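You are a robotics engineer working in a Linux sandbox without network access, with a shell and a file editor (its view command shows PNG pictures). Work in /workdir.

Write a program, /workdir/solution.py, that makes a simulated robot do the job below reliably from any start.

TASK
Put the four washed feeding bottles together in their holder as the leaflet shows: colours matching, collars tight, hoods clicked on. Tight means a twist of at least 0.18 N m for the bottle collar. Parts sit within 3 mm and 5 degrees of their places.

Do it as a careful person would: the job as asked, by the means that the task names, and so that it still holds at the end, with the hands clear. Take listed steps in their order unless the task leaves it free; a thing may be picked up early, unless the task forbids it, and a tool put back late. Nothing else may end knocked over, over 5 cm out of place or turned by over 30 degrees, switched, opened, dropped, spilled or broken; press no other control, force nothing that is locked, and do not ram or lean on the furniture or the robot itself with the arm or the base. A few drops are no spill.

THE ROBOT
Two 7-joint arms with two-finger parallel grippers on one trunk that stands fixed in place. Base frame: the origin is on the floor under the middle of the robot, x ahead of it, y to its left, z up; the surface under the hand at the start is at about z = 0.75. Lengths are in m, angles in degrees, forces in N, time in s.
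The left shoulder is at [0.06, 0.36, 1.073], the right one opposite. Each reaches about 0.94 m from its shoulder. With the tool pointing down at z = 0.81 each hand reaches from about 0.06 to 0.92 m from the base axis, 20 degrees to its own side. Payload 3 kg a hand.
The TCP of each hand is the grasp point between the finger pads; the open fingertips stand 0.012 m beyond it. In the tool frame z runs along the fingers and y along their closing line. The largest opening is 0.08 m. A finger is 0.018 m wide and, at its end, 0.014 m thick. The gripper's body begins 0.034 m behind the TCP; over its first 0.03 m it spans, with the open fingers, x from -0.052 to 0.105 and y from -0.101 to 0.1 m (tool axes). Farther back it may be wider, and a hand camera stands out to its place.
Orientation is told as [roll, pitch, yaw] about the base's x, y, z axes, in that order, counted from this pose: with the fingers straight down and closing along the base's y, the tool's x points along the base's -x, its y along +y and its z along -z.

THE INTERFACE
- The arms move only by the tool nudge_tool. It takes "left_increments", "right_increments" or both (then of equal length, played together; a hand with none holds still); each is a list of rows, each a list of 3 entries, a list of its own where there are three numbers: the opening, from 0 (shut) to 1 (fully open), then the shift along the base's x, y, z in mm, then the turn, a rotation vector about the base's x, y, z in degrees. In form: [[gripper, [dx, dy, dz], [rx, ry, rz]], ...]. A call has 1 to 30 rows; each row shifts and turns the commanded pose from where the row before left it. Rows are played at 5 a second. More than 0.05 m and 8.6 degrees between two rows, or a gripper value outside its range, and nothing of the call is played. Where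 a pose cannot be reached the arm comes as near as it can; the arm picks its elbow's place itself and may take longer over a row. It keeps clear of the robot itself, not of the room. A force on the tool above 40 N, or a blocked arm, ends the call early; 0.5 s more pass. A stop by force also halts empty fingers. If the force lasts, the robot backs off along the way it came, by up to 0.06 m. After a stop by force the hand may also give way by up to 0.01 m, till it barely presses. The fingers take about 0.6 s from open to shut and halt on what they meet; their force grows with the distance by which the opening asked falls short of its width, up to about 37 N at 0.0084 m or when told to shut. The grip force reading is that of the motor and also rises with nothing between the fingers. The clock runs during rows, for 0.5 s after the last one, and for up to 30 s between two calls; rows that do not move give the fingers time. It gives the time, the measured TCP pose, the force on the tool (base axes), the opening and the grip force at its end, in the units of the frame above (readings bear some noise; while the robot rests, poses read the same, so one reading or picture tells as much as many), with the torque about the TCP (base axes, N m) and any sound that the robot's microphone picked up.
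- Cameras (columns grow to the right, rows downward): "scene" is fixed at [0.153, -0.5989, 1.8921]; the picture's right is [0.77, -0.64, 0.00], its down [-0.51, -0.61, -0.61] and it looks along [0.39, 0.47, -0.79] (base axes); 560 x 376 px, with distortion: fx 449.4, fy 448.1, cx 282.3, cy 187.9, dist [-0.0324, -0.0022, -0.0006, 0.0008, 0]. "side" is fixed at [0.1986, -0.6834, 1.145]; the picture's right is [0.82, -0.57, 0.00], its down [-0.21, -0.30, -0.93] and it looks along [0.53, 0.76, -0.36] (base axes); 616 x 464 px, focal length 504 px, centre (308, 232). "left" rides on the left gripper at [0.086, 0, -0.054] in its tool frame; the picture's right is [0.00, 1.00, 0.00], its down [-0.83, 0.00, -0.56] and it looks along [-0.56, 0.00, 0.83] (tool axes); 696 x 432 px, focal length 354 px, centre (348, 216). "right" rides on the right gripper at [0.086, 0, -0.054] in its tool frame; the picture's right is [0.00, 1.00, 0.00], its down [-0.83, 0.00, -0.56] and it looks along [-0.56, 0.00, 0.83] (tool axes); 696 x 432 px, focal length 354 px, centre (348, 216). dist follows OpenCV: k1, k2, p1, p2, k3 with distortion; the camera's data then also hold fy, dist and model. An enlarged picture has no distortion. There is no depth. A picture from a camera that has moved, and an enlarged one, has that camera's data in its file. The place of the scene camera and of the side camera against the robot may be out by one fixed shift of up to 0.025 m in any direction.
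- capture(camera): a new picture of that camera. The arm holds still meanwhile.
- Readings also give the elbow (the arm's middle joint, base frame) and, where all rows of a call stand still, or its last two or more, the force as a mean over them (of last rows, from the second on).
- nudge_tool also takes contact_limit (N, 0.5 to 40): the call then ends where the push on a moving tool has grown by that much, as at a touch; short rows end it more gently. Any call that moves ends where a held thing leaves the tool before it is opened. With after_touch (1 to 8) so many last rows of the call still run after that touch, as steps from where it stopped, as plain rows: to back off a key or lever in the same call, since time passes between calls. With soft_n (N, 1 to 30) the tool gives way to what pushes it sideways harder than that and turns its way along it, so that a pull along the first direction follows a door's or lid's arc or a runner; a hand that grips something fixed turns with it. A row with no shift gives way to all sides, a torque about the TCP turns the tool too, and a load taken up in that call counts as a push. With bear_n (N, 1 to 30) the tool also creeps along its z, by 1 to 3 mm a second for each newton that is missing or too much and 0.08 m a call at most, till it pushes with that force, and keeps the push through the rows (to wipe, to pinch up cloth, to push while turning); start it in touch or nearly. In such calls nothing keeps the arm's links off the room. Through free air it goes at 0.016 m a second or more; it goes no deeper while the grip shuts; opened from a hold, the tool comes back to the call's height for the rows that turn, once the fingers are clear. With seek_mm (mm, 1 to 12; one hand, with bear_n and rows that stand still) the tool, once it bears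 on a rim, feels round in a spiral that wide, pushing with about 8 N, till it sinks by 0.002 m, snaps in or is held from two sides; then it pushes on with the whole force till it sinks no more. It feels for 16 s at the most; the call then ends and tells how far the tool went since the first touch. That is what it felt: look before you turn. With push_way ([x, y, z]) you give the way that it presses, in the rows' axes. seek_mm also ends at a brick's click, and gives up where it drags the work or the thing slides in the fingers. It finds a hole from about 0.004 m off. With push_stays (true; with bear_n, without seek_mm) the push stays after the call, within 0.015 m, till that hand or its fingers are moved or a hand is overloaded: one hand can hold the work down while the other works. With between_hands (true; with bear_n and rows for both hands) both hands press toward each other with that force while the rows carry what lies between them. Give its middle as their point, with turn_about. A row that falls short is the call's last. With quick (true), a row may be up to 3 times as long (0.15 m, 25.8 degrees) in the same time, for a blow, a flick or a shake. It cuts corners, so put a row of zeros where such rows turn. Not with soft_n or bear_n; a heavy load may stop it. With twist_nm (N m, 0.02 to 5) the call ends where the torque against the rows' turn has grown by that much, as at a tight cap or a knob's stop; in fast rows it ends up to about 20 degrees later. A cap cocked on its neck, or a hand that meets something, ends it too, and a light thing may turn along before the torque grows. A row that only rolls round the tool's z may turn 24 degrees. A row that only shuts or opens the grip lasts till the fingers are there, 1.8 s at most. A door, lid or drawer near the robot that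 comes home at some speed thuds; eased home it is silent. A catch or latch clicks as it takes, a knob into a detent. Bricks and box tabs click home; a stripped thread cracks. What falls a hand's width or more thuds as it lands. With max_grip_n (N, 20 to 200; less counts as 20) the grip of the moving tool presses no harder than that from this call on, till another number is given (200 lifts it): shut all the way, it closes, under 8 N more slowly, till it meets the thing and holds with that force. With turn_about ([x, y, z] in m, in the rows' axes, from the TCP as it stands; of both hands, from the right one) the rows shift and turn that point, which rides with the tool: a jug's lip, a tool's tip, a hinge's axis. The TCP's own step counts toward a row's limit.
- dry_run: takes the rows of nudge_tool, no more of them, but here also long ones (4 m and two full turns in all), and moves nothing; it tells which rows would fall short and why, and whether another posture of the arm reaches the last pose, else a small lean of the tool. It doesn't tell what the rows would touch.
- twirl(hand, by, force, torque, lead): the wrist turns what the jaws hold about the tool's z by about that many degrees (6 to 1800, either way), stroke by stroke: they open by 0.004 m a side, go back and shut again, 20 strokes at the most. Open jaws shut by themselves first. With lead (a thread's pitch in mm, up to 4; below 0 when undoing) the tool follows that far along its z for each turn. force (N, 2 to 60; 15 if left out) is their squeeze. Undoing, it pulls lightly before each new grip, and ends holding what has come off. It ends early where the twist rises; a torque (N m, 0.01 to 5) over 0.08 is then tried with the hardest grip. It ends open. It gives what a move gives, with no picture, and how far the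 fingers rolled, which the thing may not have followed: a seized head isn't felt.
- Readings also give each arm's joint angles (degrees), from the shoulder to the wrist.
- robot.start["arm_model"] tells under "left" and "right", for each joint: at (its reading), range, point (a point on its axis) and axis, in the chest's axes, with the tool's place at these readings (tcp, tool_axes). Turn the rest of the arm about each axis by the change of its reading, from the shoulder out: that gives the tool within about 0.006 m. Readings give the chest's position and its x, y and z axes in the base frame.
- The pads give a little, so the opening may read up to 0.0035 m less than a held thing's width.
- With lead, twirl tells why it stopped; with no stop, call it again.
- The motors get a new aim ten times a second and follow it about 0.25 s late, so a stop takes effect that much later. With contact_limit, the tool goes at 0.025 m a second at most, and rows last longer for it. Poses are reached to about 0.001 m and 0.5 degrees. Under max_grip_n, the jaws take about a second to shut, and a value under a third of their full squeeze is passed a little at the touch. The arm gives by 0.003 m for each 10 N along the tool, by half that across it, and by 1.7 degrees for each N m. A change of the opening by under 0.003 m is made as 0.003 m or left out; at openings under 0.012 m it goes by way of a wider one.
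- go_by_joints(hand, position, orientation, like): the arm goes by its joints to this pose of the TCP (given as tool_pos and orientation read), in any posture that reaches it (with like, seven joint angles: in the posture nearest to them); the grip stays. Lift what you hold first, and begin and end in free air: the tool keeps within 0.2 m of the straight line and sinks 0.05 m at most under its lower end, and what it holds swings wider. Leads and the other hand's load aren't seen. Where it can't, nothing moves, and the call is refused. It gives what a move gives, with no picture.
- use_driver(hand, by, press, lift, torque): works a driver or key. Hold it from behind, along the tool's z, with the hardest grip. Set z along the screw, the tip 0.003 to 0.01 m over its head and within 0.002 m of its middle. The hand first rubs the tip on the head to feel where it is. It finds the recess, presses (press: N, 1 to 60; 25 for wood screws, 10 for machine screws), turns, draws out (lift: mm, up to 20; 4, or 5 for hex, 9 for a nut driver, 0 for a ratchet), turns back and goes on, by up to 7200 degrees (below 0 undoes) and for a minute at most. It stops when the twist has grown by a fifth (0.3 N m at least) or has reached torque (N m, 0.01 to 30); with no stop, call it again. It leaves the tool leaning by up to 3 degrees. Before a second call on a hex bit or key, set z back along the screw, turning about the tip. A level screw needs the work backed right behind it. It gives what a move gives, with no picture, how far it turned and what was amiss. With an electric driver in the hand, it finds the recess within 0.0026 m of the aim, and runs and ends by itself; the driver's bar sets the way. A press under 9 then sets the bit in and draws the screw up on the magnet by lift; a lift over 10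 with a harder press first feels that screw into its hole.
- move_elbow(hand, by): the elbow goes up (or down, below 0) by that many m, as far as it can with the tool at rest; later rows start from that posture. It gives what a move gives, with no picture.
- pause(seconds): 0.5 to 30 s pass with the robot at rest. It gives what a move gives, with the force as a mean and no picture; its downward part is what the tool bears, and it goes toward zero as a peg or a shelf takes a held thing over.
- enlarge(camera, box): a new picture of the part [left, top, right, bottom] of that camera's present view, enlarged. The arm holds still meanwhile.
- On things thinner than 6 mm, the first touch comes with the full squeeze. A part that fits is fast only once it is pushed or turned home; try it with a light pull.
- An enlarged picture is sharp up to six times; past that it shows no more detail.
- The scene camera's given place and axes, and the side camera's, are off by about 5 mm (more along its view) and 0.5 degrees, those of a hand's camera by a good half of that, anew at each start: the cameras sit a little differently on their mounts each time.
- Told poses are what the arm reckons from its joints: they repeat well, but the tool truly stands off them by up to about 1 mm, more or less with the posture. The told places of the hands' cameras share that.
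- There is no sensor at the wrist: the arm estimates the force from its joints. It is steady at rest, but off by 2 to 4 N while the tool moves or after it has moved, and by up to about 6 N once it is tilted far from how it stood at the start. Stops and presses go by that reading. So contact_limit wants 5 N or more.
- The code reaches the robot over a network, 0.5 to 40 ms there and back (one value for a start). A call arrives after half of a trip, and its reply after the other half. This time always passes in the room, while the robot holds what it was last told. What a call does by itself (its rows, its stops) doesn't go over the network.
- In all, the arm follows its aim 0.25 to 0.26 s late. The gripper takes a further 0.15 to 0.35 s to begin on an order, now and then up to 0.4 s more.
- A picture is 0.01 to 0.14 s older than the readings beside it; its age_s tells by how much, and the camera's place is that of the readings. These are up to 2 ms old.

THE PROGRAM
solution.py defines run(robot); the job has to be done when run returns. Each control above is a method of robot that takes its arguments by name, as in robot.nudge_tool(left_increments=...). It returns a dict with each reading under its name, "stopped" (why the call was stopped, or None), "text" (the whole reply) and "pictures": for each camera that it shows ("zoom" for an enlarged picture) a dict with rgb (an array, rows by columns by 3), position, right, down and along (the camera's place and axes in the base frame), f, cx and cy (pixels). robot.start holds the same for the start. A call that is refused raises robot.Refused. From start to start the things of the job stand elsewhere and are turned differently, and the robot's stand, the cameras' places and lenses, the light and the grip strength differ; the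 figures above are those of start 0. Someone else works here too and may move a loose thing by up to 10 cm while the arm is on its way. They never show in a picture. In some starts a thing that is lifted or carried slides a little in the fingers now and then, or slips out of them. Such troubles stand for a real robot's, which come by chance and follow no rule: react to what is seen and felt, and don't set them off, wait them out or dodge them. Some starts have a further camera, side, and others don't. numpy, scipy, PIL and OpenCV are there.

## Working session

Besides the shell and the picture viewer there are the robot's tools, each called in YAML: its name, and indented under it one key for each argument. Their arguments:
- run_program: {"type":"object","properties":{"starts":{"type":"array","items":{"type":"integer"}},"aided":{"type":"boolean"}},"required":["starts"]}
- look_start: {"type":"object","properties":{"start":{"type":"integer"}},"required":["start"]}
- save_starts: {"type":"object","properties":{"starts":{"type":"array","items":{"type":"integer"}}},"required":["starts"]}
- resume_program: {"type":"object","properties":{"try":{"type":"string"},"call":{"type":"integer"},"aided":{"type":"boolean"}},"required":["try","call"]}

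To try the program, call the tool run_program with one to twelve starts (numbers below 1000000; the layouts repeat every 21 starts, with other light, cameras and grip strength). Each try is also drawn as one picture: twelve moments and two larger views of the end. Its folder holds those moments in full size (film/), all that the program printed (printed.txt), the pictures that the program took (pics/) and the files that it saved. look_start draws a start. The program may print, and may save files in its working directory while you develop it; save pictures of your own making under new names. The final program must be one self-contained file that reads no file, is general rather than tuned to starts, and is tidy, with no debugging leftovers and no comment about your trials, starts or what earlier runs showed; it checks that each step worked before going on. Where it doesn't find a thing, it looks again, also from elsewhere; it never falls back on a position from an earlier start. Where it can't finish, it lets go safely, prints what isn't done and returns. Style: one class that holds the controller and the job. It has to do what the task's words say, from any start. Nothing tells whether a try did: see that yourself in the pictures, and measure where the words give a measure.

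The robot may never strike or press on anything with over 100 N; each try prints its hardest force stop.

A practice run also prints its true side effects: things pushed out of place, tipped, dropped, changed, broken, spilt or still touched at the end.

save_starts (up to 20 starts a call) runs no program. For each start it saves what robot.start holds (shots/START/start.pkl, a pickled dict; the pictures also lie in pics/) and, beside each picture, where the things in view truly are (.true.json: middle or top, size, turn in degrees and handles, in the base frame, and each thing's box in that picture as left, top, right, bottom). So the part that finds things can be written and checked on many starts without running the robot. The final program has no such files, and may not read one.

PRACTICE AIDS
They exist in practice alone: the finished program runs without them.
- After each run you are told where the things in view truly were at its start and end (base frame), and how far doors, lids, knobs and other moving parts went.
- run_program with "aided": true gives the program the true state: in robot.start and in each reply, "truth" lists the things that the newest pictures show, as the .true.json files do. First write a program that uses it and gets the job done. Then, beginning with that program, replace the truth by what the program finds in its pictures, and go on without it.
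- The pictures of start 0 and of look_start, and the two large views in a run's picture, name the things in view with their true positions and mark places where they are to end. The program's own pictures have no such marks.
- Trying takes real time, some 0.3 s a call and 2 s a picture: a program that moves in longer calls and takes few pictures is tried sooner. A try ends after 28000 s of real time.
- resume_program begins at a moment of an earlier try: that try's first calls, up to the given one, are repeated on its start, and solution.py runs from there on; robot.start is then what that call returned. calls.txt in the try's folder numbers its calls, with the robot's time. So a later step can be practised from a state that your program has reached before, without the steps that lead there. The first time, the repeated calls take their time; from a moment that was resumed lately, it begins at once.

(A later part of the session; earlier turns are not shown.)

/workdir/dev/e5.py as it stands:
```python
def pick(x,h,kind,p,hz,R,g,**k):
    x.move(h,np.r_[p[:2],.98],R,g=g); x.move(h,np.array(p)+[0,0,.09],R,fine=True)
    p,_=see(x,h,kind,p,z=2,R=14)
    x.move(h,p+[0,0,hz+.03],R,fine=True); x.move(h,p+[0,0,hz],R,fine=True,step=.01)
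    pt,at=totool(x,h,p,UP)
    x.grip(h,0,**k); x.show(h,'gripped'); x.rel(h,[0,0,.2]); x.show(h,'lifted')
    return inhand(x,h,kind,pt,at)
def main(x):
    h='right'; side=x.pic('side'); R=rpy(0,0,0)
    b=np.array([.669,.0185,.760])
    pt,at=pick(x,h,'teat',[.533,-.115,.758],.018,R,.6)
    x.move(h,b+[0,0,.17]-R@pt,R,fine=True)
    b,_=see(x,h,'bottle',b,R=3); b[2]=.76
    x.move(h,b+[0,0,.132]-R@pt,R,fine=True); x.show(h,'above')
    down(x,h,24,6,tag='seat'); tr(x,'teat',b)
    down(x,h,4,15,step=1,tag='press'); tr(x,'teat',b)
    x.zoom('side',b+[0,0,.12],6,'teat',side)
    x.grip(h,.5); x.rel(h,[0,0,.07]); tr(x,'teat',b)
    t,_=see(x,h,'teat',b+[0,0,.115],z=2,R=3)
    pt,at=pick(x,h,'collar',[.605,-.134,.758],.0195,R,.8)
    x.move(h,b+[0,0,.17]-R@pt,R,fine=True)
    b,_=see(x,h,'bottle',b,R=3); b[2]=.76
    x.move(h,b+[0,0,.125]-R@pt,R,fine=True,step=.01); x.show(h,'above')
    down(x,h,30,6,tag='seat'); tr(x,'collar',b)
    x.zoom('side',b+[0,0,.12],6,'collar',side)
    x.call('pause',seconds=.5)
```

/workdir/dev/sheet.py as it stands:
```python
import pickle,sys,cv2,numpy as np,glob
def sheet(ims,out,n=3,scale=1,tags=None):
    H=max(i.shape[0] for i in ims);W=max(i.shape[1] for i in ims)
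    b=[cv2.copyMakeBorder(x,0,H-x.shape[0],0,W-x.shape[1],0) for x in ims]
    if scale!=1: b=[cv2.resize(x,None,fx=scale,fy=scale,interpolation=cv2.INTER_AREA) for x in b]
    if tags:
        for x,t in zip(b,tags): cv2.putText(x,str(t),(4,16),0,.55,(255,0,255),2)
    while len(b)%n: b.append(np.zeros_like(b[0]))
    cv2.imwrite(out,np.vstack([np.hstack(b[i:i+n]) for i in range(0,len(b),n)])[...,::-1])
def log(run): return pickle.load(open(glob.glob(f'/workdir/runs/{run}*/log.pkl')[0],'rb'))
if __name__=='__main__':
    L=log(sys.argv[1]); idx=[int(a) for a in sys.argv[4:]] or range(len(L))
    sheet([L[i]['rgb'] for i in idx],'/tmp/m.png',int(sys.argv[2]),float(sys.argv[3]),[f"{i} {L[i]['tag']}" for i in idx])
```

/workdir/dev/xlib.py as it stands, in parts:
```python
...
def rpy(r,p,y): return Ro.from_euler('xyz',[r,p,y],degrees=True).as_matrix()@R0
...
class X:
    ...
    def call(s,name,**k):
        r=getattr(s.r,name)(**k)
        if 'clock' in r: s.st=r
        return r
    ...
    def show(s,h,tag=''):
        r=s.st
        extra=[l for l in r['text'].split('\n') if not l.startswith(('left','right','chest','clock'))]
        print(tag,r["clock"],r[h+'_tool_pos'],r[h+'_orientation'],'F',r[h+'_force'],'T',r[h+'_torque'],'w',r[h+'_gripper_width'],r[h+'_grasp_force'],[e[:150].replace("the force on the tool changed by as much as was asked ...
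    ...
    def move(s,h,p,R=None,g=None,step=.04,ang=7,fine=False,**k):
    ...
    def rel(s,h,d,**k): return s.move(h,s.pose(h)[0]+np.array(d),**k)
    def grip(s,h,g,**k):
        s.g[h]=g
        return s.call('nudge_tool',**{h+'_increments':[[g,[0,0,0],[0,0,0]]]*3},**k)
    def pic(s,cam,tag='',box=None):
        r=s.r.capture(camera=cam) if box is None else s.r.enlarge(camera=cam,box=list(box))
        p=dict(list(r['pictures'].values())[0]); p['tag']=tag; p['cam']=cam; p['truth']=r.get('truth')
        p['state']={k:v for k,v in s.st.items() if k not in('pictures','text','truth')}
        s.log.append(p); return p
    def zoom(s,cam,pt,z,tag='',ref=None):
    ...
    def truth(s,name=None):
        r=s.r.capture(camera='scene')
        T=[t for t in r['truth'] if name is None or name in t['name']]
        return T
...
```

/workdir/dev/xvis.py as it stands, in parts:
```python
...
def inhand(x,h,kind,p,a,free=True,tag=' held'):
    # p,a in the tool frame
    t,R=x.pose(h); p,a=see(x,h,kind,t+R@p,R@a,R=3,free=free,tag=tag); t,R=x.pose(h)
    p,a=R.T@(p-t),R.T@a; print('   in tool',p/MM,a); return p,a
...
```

resume_program:
  try: "runs/008_start0"
  call: 103
  aided: true

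```text
start 0: the program ran to its end; ended at 162 s after 63 calls; force stops 0; side effects: bb collar pink is still touched; picture: runs/009_start0/film.png
truly, at the start (base frame, m): bottle holder middle [0.67, 0.135, 0.767], turned -91.0 degrees; feeding bottle middle [0.649, 0.405, 0.814], turned -91.0 degrees; vent tube middle [0.478, 0.368, 0.77], turned -18.0 degrees; rubber teat middle [0.533, -0.115, 0.777], turned -67.0 degrees; feeding bottle middle [0.641, 0.533, 0.814], turned 18.0 degrees; vent tube middle [0.469, 0.466, 0.77], turned -167.0 degrees; rubber teat middle [0.466, -0.079, 0.774], turned -61.0 degrees; feeding bottle middle [0.763, 0.415, 0.814], turned 48.0 degrees; vent tube middle [0.514, 0.43, 0.77], turned -55.0 degrees; rubber teat middle [0.675, -0.088, 0.777], turned -90.0 degrees; feeding bottle middle [0.567, 0.517, 0.814], turned -90.0 degrees; vent tube middle [0.73, 0.535, 0.77], turned 35.0 degrees; rubber teat middle [0.835, -0.153, 0.769], turned -93.0 degrees; bottle collar middle [0.605, -0.134, 0.768], turned 13.0 degrees; bottle hood middle [0.741, -0.071, 0.781], turned 103.0 degrees; bottle collar middle [0.943, -0.267, 0.76], turned -126.0 degrees
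truly, at the end (base frame, m): bottle holder middle [0.671, 0.134, 0.767], turned -91.0 degrees; feeding bottle middle [0.649, 0.405, 0.814], turned -91.0 degrees; vent tube middle [0.478, 0.368, 0.77], turned -18.0 degrees; rubber teat middle [0.817, 0.154, 0.761], turned 145.0 degrees; feeding bottle middle [0.641, 0.533, 0.814], turned 18.0 degrees; vent tube middle [0.668, 0.018, 0.847], turned 109.0 degrees; rubber teat middle [0.466, -0.079, 0.774], turned -61.0 degrees; feeding bottle middle [0.763, 0.415, 0.814], turned 48.0 degrees; vent tube middle [0.514, 0.43, 0.77], turned -56.0 degrees; rubber teat middle [0.675, -0.088, 0.777], turned -90.0 degrees; feeding bottle middle [0.669, 0.018, 0.816], turned -114.0 degrees; vent tube middle [0.73, 0.535, 0.77], turned 35.0 degrees; rubber teat middle [0.835, -0.153, 0.769], turned -93.0 degrees; bottle collar middle [0.668, 0.019, 0.881], turned 11.0 degrees; bottle hood middle [0.741, -0.071, 0.781], turned 103.0 degrees; bottle collar middle [0.943, -0.267, 0.76], turned -126.0 degrees
  see teat  [ 0.5323 -0.1147  0.7606] [0. 0. 1.] tilt 0.0 q 0.74
gripped 117.6 [0.5321, -0.1144, 0.7793] [0.0, -0.3, 0.0] F [-1.8, 1.3, 3.2] T [-0.2, -0.13, -0.02] w 0.016 37.4 
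lifted 119.3 [0.5313, -0.1147, 0.9785] [0.0, 0.1, 0.0] F [-3.0, 0.8, -2.2] T [-0.11, -0.23, 0.07] w 0.016 36.8 
  see teat  held [ 0.5274 -0.1145  0.9582] [0.1646 0.045  0.9853] tilt 9.8 q 0.21
   in tool [ 3.8893  0.1266 20.1491] [-0.1629  0.045  -0.9856]
  see bottle  [0.6687 0.0187 0.7625] [0. 0. 1.] tilt 0.0 q 0.33
above 127.4 [0.673, 0.0185, 0.9116] [0.0, -0.3, 0.0] F [0.5, 0.0, -1.2] T [-0.01, 0.05, 0.09] w 0.0159 36.8 
seat 128.7 [0.6734, 0.0188, 0.9097] [0.0, -0.3, 0.0] F [1.2, -0.5, 0.8] T [-0.06, 0.13, 0.12] w 0.0159 37.0 ['stopped in row 4 (right hand): the force on the tool changed by as much as was asked']
  truth rubber teat [0.674, 0.019, 0.907] -73.0 1
press 130.1 [0.6732, 0.0185, 0.9096] [0.2, -0.5, 0.0] F [0.4, 1.0, 7.3] T [-0.1, 0.12, 0.03] w 0.0159 37.3 
  truth rubber teat [0.674, 0.018, 0.907] -73.0 1
  truth rubber teat [0.675, -0.088, 0.777] -90.0 0
  see teat  [0.6687 0.0182 0.8715] [0. 0. 1.] tilt 0.0 q 0.27
  see collar  [ 0.6056 -0.1333  0.7585] [0. 0. 1.] tilt 0.0 q 0.63
gripped 148.0 [0.6055, -0.1333, 0.7781] [-0.3, -0.1, -0.3] F [-1.7, 0.0, -2.6] T [-0.02, -0.05, -0.03] w 0.0478 36.6 
lifted 149.6 [0.6052, -0.1336, 0.9774] [-0.3, 0.0, -0.3] F [-1.0, -1.1, 0.9] T [-0.12, -0.11, 0.04] w 0.0477 36.0 
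  see collar  held [ 0.606  -0.1339  0.9553] [0.0105 0.0009 0.9999] tilt 0.6 q 0.58
   in tool [-0.7794 -0.5437 21.9655] [-0.0122 -0.0042 -0.9999]
  see bottle  [0.6689 0.0185 0.7619] [0. 0. 1.] tilt 0.0 q 0.43
above 158.9 [0.6679, 0.019, 0.9068] [-0.2, 0.0, 0.1] F [-1.7, 0.6, -0.3] T [-0.11, -0.1, 0.05] w 0.0415 36.0 
seat 160.9 [0.6691, 0.0189, 0.8989] [-0.2, 0.0, 0.1] F [-0.4, -0.2, 0.5] T [0.0, 0.15, 0.09] w 0.0415 36.5 ['stopped in row 7 (right hand): the force on the tool changed by as much as was asked']
  truth bottle collar [0.669, 0.019, 0.881] 11.0 0
```

```bash
cd /workdir; python3 dev/sheet.py 009 4 .7 1 2 3 4 5 7 8 9
```

```text
(no output)
```

View /tmp/m.png

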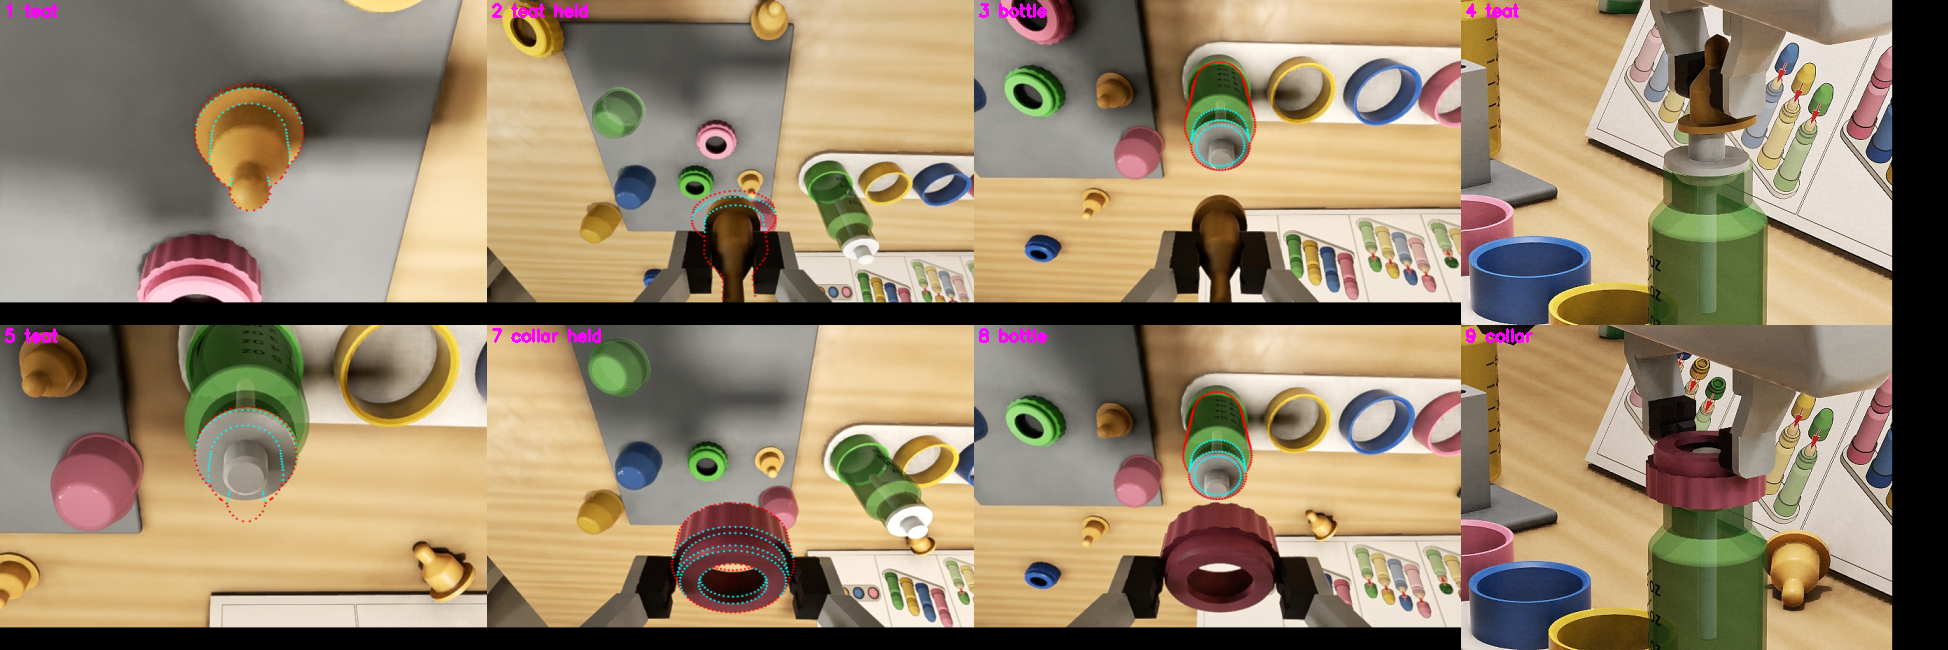

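```bash
cd /workdir/dev; python3 - <<'E'
s=open('e5.py').read()
s=s.replace("def pick(x,h,kind,p,hz,R,g,**k):","def pick(x,h,kind,p,hz,R,g,shut=0,**k):").replace("z=2,R=14)","z=2,R=14); p[2]=.758").replace("x.grip(h,0,**k)","x.grip(h,shut,**k)")
s=s.replace("    return inhand(x,h,kind,pt,at)","    inhand(x,h,kind,pt,at); print(pt,at); return pt,at")
s=s.replace(".018,R,.6)",".0165,R,.6,.021/.08)").replace(".0195,R,.8)",".0145,R,.8)")
open('e5.py','w').write(s)
E
cd ..; cat dev/xlib.py dev/vcore.py dev/xvis.py dev/e5.py > solution.py
```

```text
(no output)
```

resume_program:
  try: "runs/008_start0"
  call: 103
  aided: true

```text
start 0: the program ran to its end; ended at 163 s after 63 calls; force stops 0; side effects: bb collar pink is still touched; bb teat0 is still touched; picture: runs/010_start0/film.png
truly, at the start (base frame, m): bottle holder middle [0.67, 0.135, 0.767], turned -91.0 degrees; feeding bottle middle [0.649, 0.405, 0.814], turned -91.0 degrees; vent tube middle [0.478, 0.368, 0.77], turned -18.0 degrees; rubber teat middle [0.533, -0.115, 0.777], turned -67.0 degrees; feeding bottle middle [0.641, 0.533, 0.814], turned 18.0 degrees; vent tube middle [0.469, 0.466, 0.77], turned -167.0 degrees; rubber teat middle [0.466, -0.079, 0.774], turned -61.0 degrees; feeding bottle middle [0.763, 0.415, 0.814], turned 48.0 degrees; vent tube middle [0.514, 0.43, 0.77], turned -55.0 degrees; rubber teat middle [0.675, -0.088, 0.777], turned -90.0 degrees; feeding bottle middle [0.567, 0.517, 0.814], turned -90.0 degrees; vent tube middle [0.73, 0.535, 0.77], turned 35.0 degrees; rubber teat middle [0.835, -0.153, 0.769], turned -93.0 degrees; bottle collar middle [0.605, -0.134, 0.768], turned 13.0 degrees; bottle hood middle [0.741, -0.071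, 0.781], turned 103.0 degrees; bottle collar middle [0.943, -0.267, 0.76], turned -126.0 degrees
truly, at the end (base frame, m): bottle holder middle [0.671, 0.134, 0.767], turned -91.0 degrees; feeding bottle middle [0.649, 0.405, 0.814], turned -91.0 degrees; vent tube middle [0.478, 0.368, 0.77], turned -18.0 degrees; rubber teat middle [0.669, 0.019, 0.893], turned -75.0 degrees; feeding bottle middle [0.641, 0.533, 0.814], turned 18.0 degrees; vent tube middle [0.669, 0.019, 0.847], turned 109.0 degrees; rubber teat middle [0.466, -0.079, 0.774], turned -61.0 degrees; feeding bottle middle [0.763, 0.415, 0.814], turned 48.0 degrees; vent tube middle [0.514, 0.43, 0.77], turned -56.0 degrees; rubber teat middle [0.675, -0.088, 0.777], turned -90.0 degrees; feeding bottle middle [0.669, 0.018, 0.816], turned -114.0 degrees; vent tube middle [0.73, 0.535, 0.77], turned 35.0 degrees; rubber teat middle [0.835, -0.153, 0.769], turned -93.0 degrees; bottle collar middle [0.669, 0.018, 0.871], turned 11.0 degrees; bottle hood middle [0.741, -0.071, 0.781], turned 103.0 degrees; bottle collar middle [0.943, -0.267, 0.76], turned -126.0 degrees
  see teat  [ 0.5323 -0.1147  0.7606] [0. 0. 1.] tilt 0.0 q 0.74
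gripped 117.6 [0.5325, -0.1148, 0.7745] [0.0, -0.3, 0.3] F [-0.6, 0.6, -0.2] T [-0.2, 0.03, 0.01] w 0.0218 3.6 
lifted 119.1 [0.5318, -0.1147, 0.9747] [0.0, 0.0, 0.3] F [-2.8, 0.6, -1.8] T [0.01, -0.16, 0.12] w 0.0218 3.5 
  see teat  held [ 0.5366 -0.1133  0.9576] [-0.0205 -0.0924  0.9955] tilt 5.4 q 0.25
   in tool [-4.7043  1.2425 16.9371] [ 0.0227 -0.0923 -0.9955]
[0.0003 0.0001 0.0165] [-0.0052 -0.     -1.    ]
  see bottle  [0.6685 0.0185 0.7625] [0. 0. 1.] tilt 0.0 q 0.40
above 127.4 [0.6686, 0.0194, 0.909] [0.1, 0.0, 0.2] F [-1.0, -1.2, -2.2] T [0.12, -0.02, 0.1] w 0.0217 3.1 
seat 129.0 [0.669, 0.0195, 0.9018] [0.1, 0.0, 0.2] F [-2.0, 0.4, 1.6] T [-0.15, -0.21, 0.02] w 0.0217 3.2 ['stopped in row 5 (right hand): the force on the tool changed by as much as was asked']
  truth rubber teat [0.669, 0.019, 0.904] -75.0 1
press 130.3 [0.669, 0.0192, 0.9007] [0.2, -0.2, 0.2] F [-1.7, 2.0, 7.0] T [-0.25, -0.12, -0.04] w 0.022 3.8 
  truth rubber teat [0.669, 0.019, 0.903] -75.0 0
  truth rubber teat [0.669, 0.019, 0.894] -75.0 0
  see teat  [0.6683 0.0189 0.8773] [0. 0. 1.] tilt 0.0 q 0.71
  see collar  [ 0.6056 -0.1335  0.7587] [0. 0. 1.] tilt 0.0 q 0.62
gripped 148.0 [0.6051, -0.1336, 0.7719] [-0.5, -0.2, 0.3] F [-0.4, 0.6, -0.3] T [-0.03, 0.0, 0.03] w 0.0482 37.3 
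lifted 149.5 [0.6049, -0.1334, 0.9717] [-0.1, -0.1, 0.3] F [-1.3, -0.3, 1.0] T [-0.07, -0.03, 0.01] w 0.048 36.0 
  see collar  held [ 0.606 -0.134  0.957] [ 0.0117 -0.0009  0.9999] tilt 0.7 q 0.55
   in tool [-0.9297 -0.6315 14.6595] [-0.0135 -0.0027 -0.9999]
[-0.0004  0.0002  0.0139] [-0.0035 -0.007  -1.    ]
  see bottle  [0.6689 0.0186 0.7621] [0. 0. 1.] tilt 0.0 q 0.41
above 158.4 [0.6682, 0.0187, 0.8991] [0.2, -0.2, -0.3] F [-1.8, 0.9, 0.8] T [-0.12, -0.06, 0.08] w 0.048 35.6 
seat 161.9 [0.6691, 0.0188, 0.8768] [0.2, -0.2, -0.3] F [-0.2, -0.8, -0.2] T [-0.02, 0.0, 0.03] w 0.048 36.5 ['stopped in row 15 (right hand): the force on the tool changed by as much as was asked']
  truth bottle collar [0.669, 0.018, 0.871] 11.0 0
```

```bash
cd /workdir; python3 dev/sheet.py 010 4 .7 1 2 3 4 5 7 8 9; tail -1 runs/010*/calls.txt
```

```text
166 163.0 s pause
```

View /tmp/m.png

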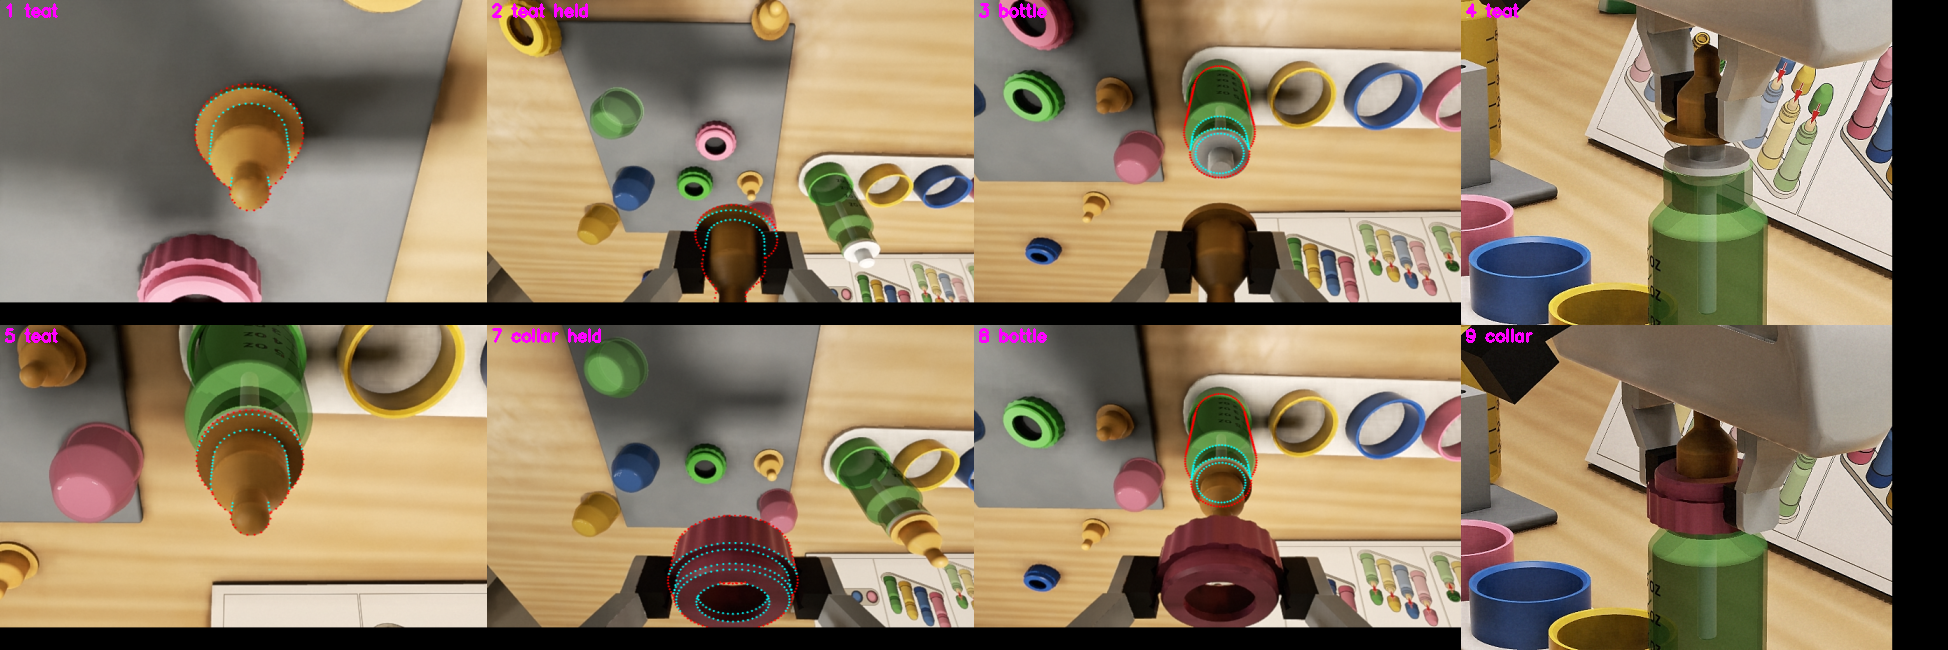

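```bash
cd /workdir/dev; cat > e6.py <<'E'
def st(x,h,tag,b):
    T=x.r.capture(camera='side')['truth']; o=[]
    for nm in('collar','feeding','teat','holder'):
        t=min([t for t in T if nm in t['name']],key=lambda t:np.linalg.norm(np.array(t['centre'][:2])-b[:2])); o.append((t['centre'],t['yaw']) if nm in('holder','collar') else t['yaw'])
    x.show(h,tag); print('      ',*o)
def main(x):
    h='right'; b=np.array([.669,.0185,.760]); x.g[h]=0
    st(x,h,'start',b)
    x.grip(h,.75); x.move(h,[.669,.0186,.89],rpy(0,0,90)); st(x,h,'open',b)
    x.move(h,[.669,.0186,.8795],rpy(0,0,90),fine=True); x.grip(h,0);  st(x,h,'grip',b)
    for i in range(9):
        x.call('nudge_tool',right_increments=[[0,[0,0,0],[0,0,-6]]]*4+[[0,[0,0,0],[0,0,0]]]*2,twist_nm=.4); st(x,h,'turn',b)
E
cd ..; cat dev/xlib.py dev/vcore.py dev/xvis.py dev/e6.py > solution.py
```

```text
(no output)
```

resume_program:
  try: "runs/010_start0"
  call: 166
  aided: true

```text
start 0: the program ran to its end; ended at 189 s after 27 calls; force stops 0; side effects: bb collar pink is still touched; picture: runs/011_start0/film.png
truly, at the start (base frame, m): bottle holder middle [0.67, 0.135, 0.767], turned -91.0 degrees; feeding bottle middle [0.649, 0.405, 0.814], turned -91.0 degrees; vent tube middle [0.478, 0.368, 0.77], turned -18.0 degrees; rubber teat middle [0.533, -0.115, 0.777], turned -67.0 degrees; feeding bottle middle [0.641, 0.533, 0.814], turned 18.0 degrees; vent tube middle [0.469, 0.466, 0.77], turned -167.0 degrees; rubber teat middle [0.466, -0.079, 0.774], turned -61.0 degrees; feeding bottle middle [0.763, 0.415, 0.814], turned 48.0 degrees; vent tube middle [0.514, 0.43, 0.77], turned -55.0 degrees; rubber teat middle [0.675, -0.088, 0.777], turned -90.0 degrees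; feeding bottle middle [0.567, 0.517, 0.814], turned -90.0 degrees; vent tube middle [0.73, 0.535, 0.77], turned 35.0 degrees; rubber teat middle [0.835, -0.153, 0.769], turned -93.0 degrees; bottle collar middle [0.605, -0.134, 0.768], turned 13.0 degrees; bottle hood middle [0.741, -0.071, 0.781], turned 103.0 degrees; bottle collar middle [0.943, -0.267, 0.76], turned -126.0 degrees
truly, at the end (base frame, m): bottle holder middle [0.671, 0.134, 0.767], turned -91.0 degrees; feeding bottle middle [0.649, 0.405, 0.814], turned -91.0 degrees; vent tube middle [0.478, 0.368, 0.77], turned -18.0 degrees; rubber teat middle [0.668, 0.018, 0.894], turned -88.0 degrees; feeding bottle middle [0.641, 0.533, 0.814], turned 18.0 degrees; vent tube middle [0.669, 0.018, 0.847], turned 92.0 degrees; rubber teat middle [0.466, -0.079, 0.774], turned -61.0 degrees; feeding bottle middle [0.763, 0.415, 0.814], turned 48.0 degrees; vent tube middle [0.514, 0.43, 0.77], turned -56.0 degrees; rubber teat middle [0.675, -0.088, 0.777], turned -90.0 degrees; feeding bottle middle [0.669, 0.018, 0.816], turned -115.0 degrees; vent tube middle [0.73, 0.535, 0.77], turned 35.0 degrees; rubber teat middle [0.835, -0.153, 0.769], turned -93.0 degrees; bottle collar middle [0.668, 0.018, 0.871], turned 166.0 degrees; bottle hood middle [0.741, -0.071, 0.781], turned 103.0 degrees; bottle collar middle [0.943, -0.267, 0.76], turned -126.0 degrees
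start 164.0 [0.6685, 0.0186, 0.8754] [0.4, -0.1, -0.1] F [1.0, 0.4, 3.2] T [-0.17, 0.04, 0.17] w 0.0482 37.3 
       ([0.668, 0.018, 0.872], 12.0) -114.0 -70.0 ([0.671, 0.134, 0.767], -91.0)
open 168.7 [0.6686, 0.0183, 0.8887] [-0.5, 0.1, 90.1] F [-2.5, 0.5, -1.7] T [-0.24, -0.29, 0.11] w 0.0602 0.0 
       ([0.669, 0.018, 0.871], 15.0) -113.0 -68.0 ([0.671, 0.134, 0.767], -91.0)
grip 172.7 [0.6689, 0.0187, 0.8793] [0.3, 0.0, 89.9] F [-1.9, -0.8, -1.6] T [0.06, -0.23, 0.12] w 0.0484 37.0 
       ([0.669, 0.018, 0.871], 15.0) -113.0 -68.0 ([0.671, 0.134, 0.767], -91.0)
turn 174.5 [0.6691, 0.0185, 0.88] [0.4, -0.1, 66.0] F [-0.3, -0.3, -1.8] T [-0.07, 0.08, 0.05] w 0.0484 36.7 
       ([0.669, 0.018, 0.872], -9.0) -113.0 -68.0 ([0.671, 0.134, 0.767], -91.0)
turn 176.2 [0.6691, 0.0189, 0.88] [0.2, -0.1, 41.9] F [-1.5, -1.7, -1.2] T [0.19, -0.14, 0.1] w 0.0484 36.4 
       ([0.669, 0.019, 0.872], -33.0) -113.0 -68.0 ([0.671, 0.134, 0.767], -91.0)
turn 178.0 [0.6694, 0.0185, 0.8797] [0.3, -0.1, 17.9] F [-0.7, -0.7, -1.9] T [0.1, -0.09, -0.07] w 0.0484 37.1 
       ([0.67, 0.018, 0.871], -57.0) -113.0 -69.0 ([0.671, 0.134, 0.767], -91.0)
turn 179.7 [0.6693, 0.0186, 0.8801] [0.2, 0.2, -6.2] F [-1.4, -0.9, -2.1] T [0.08, 0.01, 0.16] w 0.0484 36.7 
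       ([0.67, 0.018, 0.872], -81.0) -113.0 -69.0 ([0.671, 0.134, 0.767], -91.0)
turn 181.5 [0.669, 0.0186, 0.8796] [0.2, 0.0, -30.1] F [-1.8, 0.0, -1.6] T [-0.05, -0.15, 0.13] w 0.0484 37.0 
       ([0.669, 0.018, 0.871], -105.0) -114.0 -69.0 ([0.671, 0.134, 0.767], -91.0)
turn 183.2 [0.669, 0.0184, 0.8797] [0.3, 0.2, -54.3] F [0.2, -0.9, 0.3] T [0.06, 0.04, -0.09] w 0.0484 36.9 
       ([0.669, 0.018, 0.871], -129.0) -114.0 -69.0 ([0.671, 0.134, 0.767], -91.0)
turn 185.3 [0.6688, 0.0184, 0.8796] [0.2, 0.3, -77.9] F [0.9, -0.8, -1.0] T [0.04, 0.16, 0.06] w 0.0484 36.8 
       ([0.669, 0.018, 0.871], -153.0) -114.0 -69.0 ([0.671, 0.134, 0.767], -91.0)
turn 187.1 [0.669, 0.0188, 0.8797] [0.3, 0.1, -102.0] F [-0.5, -0.9, -1.3] T [-0.02, -0.02, -0.13] w 0.0484 36.8 
       ([0.669, 0.018, 0.871], -177.0) -114.0 -77.0 ([0.671, 0.134, 0.767], -91.0)
turn 188.9 [0.6686, 0.0188, 0.8796] [0.2, 0.1, -118.9] F [-0.9, 0.7, 0.4] T [-0.16, 0.02, 0.14] w 0.0482 37.1 
       ([0.668, 0.018, 0.871], 166.0) -115.0 -88.0 ([0.671, 0.134, 0.767], -91.0)
```

```bash
cd /workdir/dev; python3 - <<'E'
s=open('e6.py').read()
s=s[:s.index('def main')]+'''def main(x):
    h='right'; b=np.array([.669,.0185,.760]); x.g[h]=0; side=x.pic('side')
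    x.grip(h,.75); x.move(h,[.669,.0186,.8795],rpy(0,0,30),fine=True)
    for i in range(5):
        r=x.call('twirl',hand=h,by=180,force=20,torque=.25); st(x,h,'twirl',b); x.g[h]=x.st[h+'_gripper_width']/.08
    x.zoom('side',b+[0,0,.12],6,'collar',side)
    x.grip(h,0); x.rel(h,[0,0,.004]); st(x,h,'pull',b); print(x.truth('feeding')[-1]); x.rel(h,[0,0,-.004])
'''
open('e7.py','w').write(s)
E
cd ..; cat dev/xlib.py dev/vcore.py dev/xvis.py dev/e7.py > solution.py; tail -1 runs/011*/calls.txt
```

```text
193 188.9 s capture
```

resume_program:
  try: "runs/011_start0"
  call: 193
  aided: true

```text
start 0: the program ran to its end; ended at 297 s after 21 calls; force stops 0; side effects: bb collar pink is still touched; picture: runs/012_start0/film.png
truly, at the start (base frame, m): bottle holder middle [0.67, 0.135, 0.767], turned -91.0 degrees; feeding bottle middle [0.649, 0.405, 0.814], turned -91.0 degrees; vent tube middle [0.478, 0.368, 0.77], turned -18.0 degrees; rubber teat middle [0.533, -0.115, 0.777], turned -67.0 degrees; feeding bottle middle [0.641, 0.533, 0.814], turned 18.0 degrees; vent tube middle [0.469, 0.466, 0.77], turned -167.0 degrees; rubber teat middle [0.466, -0.079, 0.774], turned -61.0 degrees; feeding bottle middle [0.763, 0.415, 0.814], turned 48.0 degrees; vent tube middle [0.514, 0.43, 0.77], turned -55.0 degrees; rubber teat middle [0.675, -0.088, 0.777], turned -90.0 degrees; feeding bottle middle [0.567, 0.517, 0.814], turned -90.0 degrees; vent tube middle [0.73, 0.535, 0.77], turned 35.0 degrees; rubber teat middle [0.835, -0.153, 0.769], turned -93.0 degrees; bottle collar middle [0.605, -0.134, 0.768], turned 13.0 degrees; bottle hood middle [0.741, -0.071, 0.781], turned 103.0 degrees; bottle collar middle [0.943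, -0.267, 0.76], turned -126.0 degrees
truly, at the end (base frame, m): bottle holder middle [0.671, 0.134, 0.767], turned -91.0 degrees; feeding bottle middle [0.649, 0.405, 0.814], turned -91.0 degrees; vent tube middle [0.478, 0.368, 0.77], turned -18.0 degrees; rubber teat middle [0.667, 0.019, 0.894], turned 69.0 degrees; feeding bottle middle [0.641, 0.533, 0.814], turned 18.0 degrees; vent tube middle [0.668, 0.018, 0.847], turned -107.0 degrees; rubber teat middle [0.466, -0.079, 0.774], turned -61.0 degrees; feeding bottle middle [0.763, 0.415, 0.814], turned 48.0 degrees; vent tube middle [0.514, 0.43, 0.77], turned -56.0 degrees; rubber teat middle [0.675, -0.088, 0.777], turned -90.0 degrees; feeding bottle middle [0.668, 0.018, 0.816], turned -123.0 degrees; vent tube middle [0.73, 0.535, 0.77], turned 35.0 degrees; rubber teat middle [0.835, -0.153, 0.769], turned -93.0 degrees; bottle collar middle [0.667, 0.019, 0.872], turned -13.0 degrees; bottle hood middle [0.741, -0.071, 0.781], turned 103.0 degrees; bottle collar middle [0.943, -0.267, 0.76], turned -126.0 degrees
twirl 215.9 [0.6691, 0.0181, 0.8792] [0.1, -0.2, 29.8] F [-1.9, -1.6, -0.1] T [0.15, -0.17, 0.04] w 0.074 0.1 ['fingers rolled: 180.0', 'strokes: 3']
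       ([0.67, 0.018, 0.871], -14.0) -115.0 -96.0 ([0.671, 0.134, 0.767], -91.0)
twirl 235.2 [0.6692, 0.0189, 0.8787] [0.0, -0.3, 29.7] F [-1.4, 1.2, -1.1] T [-0.15, 0.14, 0.06] w 0.0738 0.1 ['fingers rolled: 180.0', 'strokes: 3']
       ([0.67, 0.017, 0.871], 166.0) -116.0 -104.0 ([0.671, 0.134, 0.767], -91.0)
twirl 254.7 [0.6685, 0.0196, 0.8789] [-0.1, 0.0, 29.8] F [0.7, 0.8, -1.9] T [-0.13, 0.09, 0.03] w 0.074 0.1 ['fingers rolled: 180.0', 'strokes: 3']
       ([0.668, 0.018, 0.871], -14.0) -120.0 -124.0 ([0.671, 0.134, 0.767], -91.0)
twirl 274.3 [0.6677, 0.0196, 0.8795] [0.6, -0.2, 29.2] F [0.0, -1.6, -1.2] T [0.18, 0.11, -0.03] w 0.074 0.1 ['fingers rolled: 180.0', 'strokes: 3']
       ([0.669, 0.017, 0.871], 165.0) -122.0 -170.0 ([0.671, 0.134, 0.767], -91.0)
twirl 293.4 [0.6662, 0.0192, 0.88] [0.5, 0.0, 29.2] F [-0.5, 0.8, -1.3] T [-0.25, -0.07, 0.02] w 0.074 0.1 ['fingers rolled: 180.0', 'strokes: 3']
       ([0.669, 0.017, 0.871], -14.0) -123.0 69.0 ([0.671, 0.134, 0.767], -91.0)
pull 295.9 [0.6663, 0.0193, 0.884] [0.5, 0.0, 29.2] F [-1.3, 0.2, -1.0] T [-0.15, -0.01, 0.19] w 0.0485 36.6 
       ([0.667, 0.019, 0.875], -13.0) -123.0 69.0 ([0.671, 0.134, 0.767], -91.0)
{'name': 'feeding bottle', 'centre': [0.668, 0.018, 0.816], 'size': [0.05, 0.05, 0.112], 'yaw': -123.0, 'tilt': 1, 'foot_top_z': [0.76, 0.873]}
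```

```bash
cd /workdir/dev; python3 - <<'E'
s=open('e6.py').read()
s=s[:s.index('def main')]+'''def main(x):
    h='right'; b=np.array([.669,.0185,.760]); x.g[h]=0; side=x.pic('side')
    x.grip(h,.75); x.move(h,[.669,.0186,.881],rpy(0,0,90),fine=True); x.grip(h,0)
    for i in range(8):
        x.call('nudge_tool',right_increments=[[0,[0,0,0],[0,0,0]]]*2+[[0,[0,0,0],[0,0,-3]]]*8+[[0,[0,0,0],[0,0,0]]]*2,twist_nm=.4,bear_n=10 if i<5 else 20); st(x,h,'turn',b)
    x.zoom('side',b+[0,0,.12],6,'collar',side)
    x.rel(h,[0,0,.008]); st(x,h,'pull',b); print(x.truth('feeding')[-1]); x.rel(h,[0,0,-.004])
'''
open('e7.py','w').write(s)
E
cd ..; cat dev/xlib.py dev/vcore.py dev/xvis.py dev/e7.py > solution.py
```

```text
(no output)
```

resume_program:
  try: "runs/011_start0"
  call: 193
  aided: true

```text
start 0: the program ran to its end; ended at 204 s after 27 calls; force stops 0; side effects: bb collar pink is still touched; picture: runs/013_start0/film.png
truly, at the start (base frame, m): bottle holder middle [0.67, 0.135, 0.767], turned -91.0 degrees; feeding bottle middle [0.649, 0.405, 0.814], turned -91.0 degrees; vent tube middle [0.478, 0.368, 0.77], turned -18.0 degrees; rubber teat middle [0.533, -0.115, 0.777], turned -67.0 degrees; feeding bottle middle [0.641, 0.533, 0.814], turned 18.0 degrees; vent tube middle [0.469, 0.466, 0.77], turned -167.0 degrees; rubber teat middle [0.466, -0.079, 0.774], turned -61.0 degrees; feeding bottle middle [0.763, 0.415, 0.814], turned 48.0 degrees; vent tube middle [0.514, 0.43, 0.77], turned -55.0 degrees; rubber teat middle [0.675, -0.088, 0.777], turned -90.0 degrees; feeding bottle middle [0.567, 0.517, 0.814], turned -90.0 degrees; vent tube middle [0.73, 0.535, 0.77], turned 35.0 degrees; rubber teat middle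 [0.835, -0.153, 0.769], turned -93.0 degrees; bottle collar middle [0.605, -0.134, 0.768], turned 13.0 degrees; bottle hood middle [0.741, -0.071, 0.781], turned 103.0 degrees; bottle collar middle [0.943, -0.267, 0.76], turned -126.0 degrees
truly, at the end (base frame, m): bottle holder middle [0.671, 0.134, 0.767], turned -91.0 degrees; feeding bottle middle [0.649, 0.405, 0.814], turned -91.0 degrees; vent tube middle [0.478, 0.368, 0.77], turned -18.0 degrees; rubber teat middle [0.668, 0.017, 0.894], turned -89.0 degrees; feeding bottle middle [0.641, 0.533, 0.814], turned 18.0 degrees; vent tube middle [0.669, 0.018, 0.847], turned 92.0 degrees; rubber teat middle [0.466, -0.079, 0.774], turned -61.0 degrees; feeding bottle middle [0.763, 0.415, 0.814], turned 48.0 degrees; vent tube middle [0.514, 0.43, 0.77], turned -56.0 degrees; rubber teat middle [0.675, -0.088, 0.777], turned -90.0 degrees; feeding bottle middle [0.669, 0.018, 0.816], turned -115.0 degrees; vent tube middle [0.73, 0.535, 0.77], turned 35.0 degrees; rubber teat middle [0.835, -0.153, 0.769], turned -93.0 degrees; bottle collar middle [0.668, 0.018, 0.871], turned 166.0 degrees; bottle hood middle [0.741, -0.071, 0.781], turned 103.0 degrees; bottle collar middle [0.943, -0.267, 0.76], turned -126.0 degrees
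turn 195.9 [0.669, 0.0185, 0.8788] [0.1, 0.2, -118.8] F [-2.6, -0.1, 9.7] T [-0.17, 0.23, 0.13] w 0.0482 36.6 
       ([0.669, 0.019, 0.87], 166.0) -115.0 -88.0 ([0.671, 0.134, 0.767], -91.0)
turn 197.1 [0.6687, 0.0186, 0.8789] [0.2, 0.3, -118.9] F [-0.8, 0.3, 10.1] T [-0.11, 0.16, 0.1] w 0.0482 37.0 
       ([0.669, 0.019, 0.87], 166.0) -115.0 -88.0 ([0.671, 0.134, 0.767], -91.0)
turn 198.2 [0.6686, 0.0187, 0.8789] [0.2, 0.3, -118.9] F [-0.9, -0.2, 10.1] T [0.01, 0.16, 0.1] w 0.0482 37.0 
       ([0.669, 0.019, 0.87], 166.0) -115.0 -88.0 ([0.671, 0.134, 0.767], -91.0)
turn 199.4 [0.6686, 0.0187, 0.8789] [0.2, 0.3, -118.9] F [-0.9, -0.1, 10.3] T [0.02, 0.17, 0.1] w 0.0482 36.7 
       ([0.669, 0.019, 0.87], 166.0) -115.0 -88.0 ([0.671, 0.134, 0.767], -91.0)
turn 200.1 [0.6686, 0.0186, 0.8789] [0.2, 0.4, -118.9] F [-1.1, -0.2, 10.1] T [0.04, 0.15, 0.11] w 0.0482 36.6 
       ([0.669, 0.019, 0.87], 166.0) -115.0 -88.0 ([0.671, 0.134, 0.767], -91.0)
turn 200.8 [0.6686, 0.0187, 0.8789] [0.2, 0.4, -118.9] F [-1.0, -0.1, 10.3] T [0.02, 0.17, 0.1] w 0.0482 36.8 
       ([0.669, 0.019, 0.87], 166.0) -115.0 -88.0 ([0.671, 0.134, 0.767], -91.0)
turn 201.6 [0.6686, 0.0187, 0.8789] [0.2, 0.4, -118.9] F [-1.0, -0.2, 10.4] T [0.04, 0.18, 0.1] w 0.0482 37.7 
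       ([0.669, 0.019, 0.87], 166.0) -115.0 -88.0 ([0.671, 0.134, 0.767], -91.0)
turn 202.3 [0.6686, 0.0186, 0.8789] [0.2, 0.4, -118.9] F [-0.9, -0.1, 9.9] T [0.03, 0.15, 0.09] w 0.0482 37.0 
       ([0.669, 0.019, 0.87], 166.0) -115.0 -88.0 ([0.671, 0.134, 0.767], -91.0)
pull 203.1 [0.6675, 0.0183, 0.8807] [0.1, 0.3, -118.9] F [-1.6, 1.8, -0.9] T [-0.23, -0.05, 0.06] w 0.0482 37.2 
       ([0.668, 0.018, 0.872], 166.0) -115.0 -88.0 ([0.671, 0.134, 0.767], -91.0)
{'name': 'feeding bottle', 'centre': [0.669, 0.018, 0.816], 'size': [0.05, 0.05, 0.112], 'yaw': -115.0, 'tilt': 1, 'foot_top_z': [0.76, 0.873]}
```

```bash
cd /workdir; sed -i 's/^    x.grip(h,.75); x.move(h,\[.669,.0186,.881\]/    x.grip(h,.75); x.move(h,[.669,.0186,.89],rpy(0,0,90)); x.move(h,[.669,.0186,.881]/' dev/e7.py; cat dev/xlib.py dev/vcore.py dev/xvis.py dev/e7.py > solution.py; sed -n '128,142p' runs/010*/calls.txt | tr '\n' ';'
```

```text
128 127.4 s nudge_tool;129 129.0 s nudge_tool;130 129.0 s capture;131 130.3 s nudge_tool;132 130.3 s capture;133 130.4 s enlarge;134 132.3 s nudge_tool;135 133.2 s nudge_tool;136 133.2 s capture;137 134.2 s pause;138 134.3 s enlarge;139 135.8 s nudge_tool;140 137.3 s nudge_tool;141 138.3 s nudge_tool;142 139.2 s nudge_tool;
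```

resume_program:
  try: "runs/010_start0"
  call: 166
  aided: true

```text
start 0: the program ran to its end; ended at 200 s after 28 calls; force stops 0; side effects: bb collar pink is still touched; picture: runs/014_start0/film.png
truly, at the start (base frame, m): bottle holder middle [0.67, 0.135, 0.767], turned -91.0 degrees; feeding bottle middle [0.649, 0.405, 0.814], turned -91.0 degrees; vent tube middle [0.478, 0.368, 0.77], turned -18.0 degrees; rubber teat middle [0.533, -0.115, 0.777], turned -67.0 degrees; feeding bottle middle [0.641, 0.533, 0.814], turned 18.0 degrees; vent tube middle [0.469, 0.466, 0.77], turned -167.0 degrees; rubber teat middle [0.466, -0.079, 0.774], turned -61.0 degrees; feeding bottle middle [0.763, 0.415, 0.814], turned 48.0 degrees; vent tube middle [0.514, 0.43, 0.77], turned -55.0 degrees; rubber teat middle [0.675, -0.088, 0.777], turned -90.0 degrees; feeding bottle middle [0.567, 0.517, 0.814], turned -90.0 degrees; vent tube middle [0.73, 0.535, 0.77], turned 35.0 degrees; rubber teat middle [0.835, -0.153, 0.769], turned -93.0 degrees; bottle collar middle [0.605, -0.134, 0.768], turned 13.0 degrees; bottle hood middle [0.741, -0.071, 0.781], turned 103.0 degrees; bottle collar middle [0.943, -0.267, 0.76], turned -126.0 degrees
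truly, at the end (base frame, m): bottle holder middle [0.672, 0.135, 0.767], turned -91.0 degrees; feeding bottle middle [0.649, 0.405, 0.814], turned -91.0 degrees; vent tube middle [0.478, 0.368, 0.77], turned -18.0 degrees; rubber teat middle [0.67, 0.019, 0.893], turned 100.0 degrees; feeding bottle middle [0.641, 0.533, 0.814], turned 18.0 degrees; vent tube middle [0.67, 0.019, 0.847], turned -70.0 degrees; rubber teat middle [0.466, -0.079, 0.774], turned -61.0 degrees; feeding bottle middle [0.763, 0.415, 0.814], turned 48.0 degrees; vent tube middle [0.514, 0.43, 0.77], turned -56.0 degrees; rubber teat middle [0.675, -0.088, 0.777], turned -90.0 degrees; feeding bottle middle [0.67, 0.019, 0.816], turned -114.0 degrees; vent tube middle [0.73, 0.535, 0.77], turned 35.0 degrees; rubber teat middle [0.835, -0.153, 0.769], turned -93.0 degrees; bottle collar middle [0.671, 0.019, 0.87], turned -177.0 degrees; bottle hood middle [0.741, -0.071, 0.781], turned 103.0 degrees; bottle collar middle [0.943, -0.267, 0.76], turned -126.0 degrees
turn 175.8 [0.6699, 0.0186, 0.8802] [0.0, -0.4, 66.4] F [-3.3, -4.7, 10.1] T [-0.04, 0.22, 0.04] w 0.0478 36.8 
       ([0.67, 0.019, 0.87], -9.0) -114.0 -92.0 ([0.671, 0.134, 0.767], -91.0)
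turn 179.2 [0.6698, 0.0191, 0.8801] [0.0, -0.2, 42.5] F [-3.5, -0.3, 9.5] T [-0.19, -0.08, 0.1] w 0.0478 36.5 
       ([0.67, 0.019, 0.87], -33.0) -114.0 -116.0 ([0.671, 0.134, 0.767], -91.0)
turn 182.5 [0.6695, 0.0195, 0.8801] [-0.1, -0.3, 18.2] F [-3.6, 0.3, 9.9] T [-0.1, -0.06, 0.0] w 0.0478 37.3 
       ([0.67, 0.019, 0.87], -57.0) -114.0 -140.0 ([0.671, 0.134, 0.767], -91.0)
turn 185.9 [0.6693, 0.0197, 0.88] [-0.1, -0.4, -5.8] F [-2.7, -1.5, 10.0] T [0.14, -0.08, 0.07] w 0.0478 37.2 
       ([0.67, 0.019, 0.87], -81.0) -114.0 -164.0 ([0.671, 0.134, 0.767], -91.0)
turn 188.8 [0.6697, 0.0196, 0.8799] [0.0, -0.3, -29.7] F [-1.6, 0.8, 11.4] T [-0.32, 0.15, 0.17] w 0.0478 37.0 
       ([0.67, 0.019, 0.87], -105.0) -114.0 172.0 ([0.671, 0.135, 0.767], -91.0)
turn 192.2 [0.6702, 0.0197, 0.8798] [0.1, -0.1, -53.7] F [-1.9, -2.0, 19.9] T [-0.3, 0.31, 0.12] w 0.0478 36.8 
       ([0.671, 0.019, 0.87], -129.0) -114.0 148.0 ([0.671, 0.135, 0.767], -91.0)
turn 195.5 [0.6706, 0.0199, 0.8798] [0.1, 0.1, -77.6] F [-4.6, -3.1, 20.2] T [0.03, 0.02, 0.1] w 0.0478 36.6 
       ([0.671, 0.019, 0.87], -153.0) -114.0 124.0 ([0.672, 0.135, 0.767], -91.0)
turn 198.5 [0.671, 0.0201, 0.8798] [0.1, 0.4, -101.7] F [-3.8, -1.4, 20.0] T [0.05, 0.13, 0.14] w 0.0478 37.0 
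       ([0.671, 0.019, 0.87], -177.0) -114.0 100.0 ([0.672, 0.135, 0.767], -91.0)
pull 199.2 [0.6706, 0.0196, 0.88] [0.2, 0.4, -101.8] F [0.6, 0.8, 8.5] T [-0.02, -0.16, 0.13] w 0.0478 37.4 
       ([0.671, 0.019, 0.87], -177.0) -114.0 100.0 ([0.672, 0.135, 0.767], -91.0)
{'name': 'feeding bottle', 'centre': [0.67, 0.019, 0.816], 'size': [0.05, 0.05, 0.112], 'yaw': -114.0, 'tilt': 0, 'foot_top_z': [0.76, 0.872]}
```

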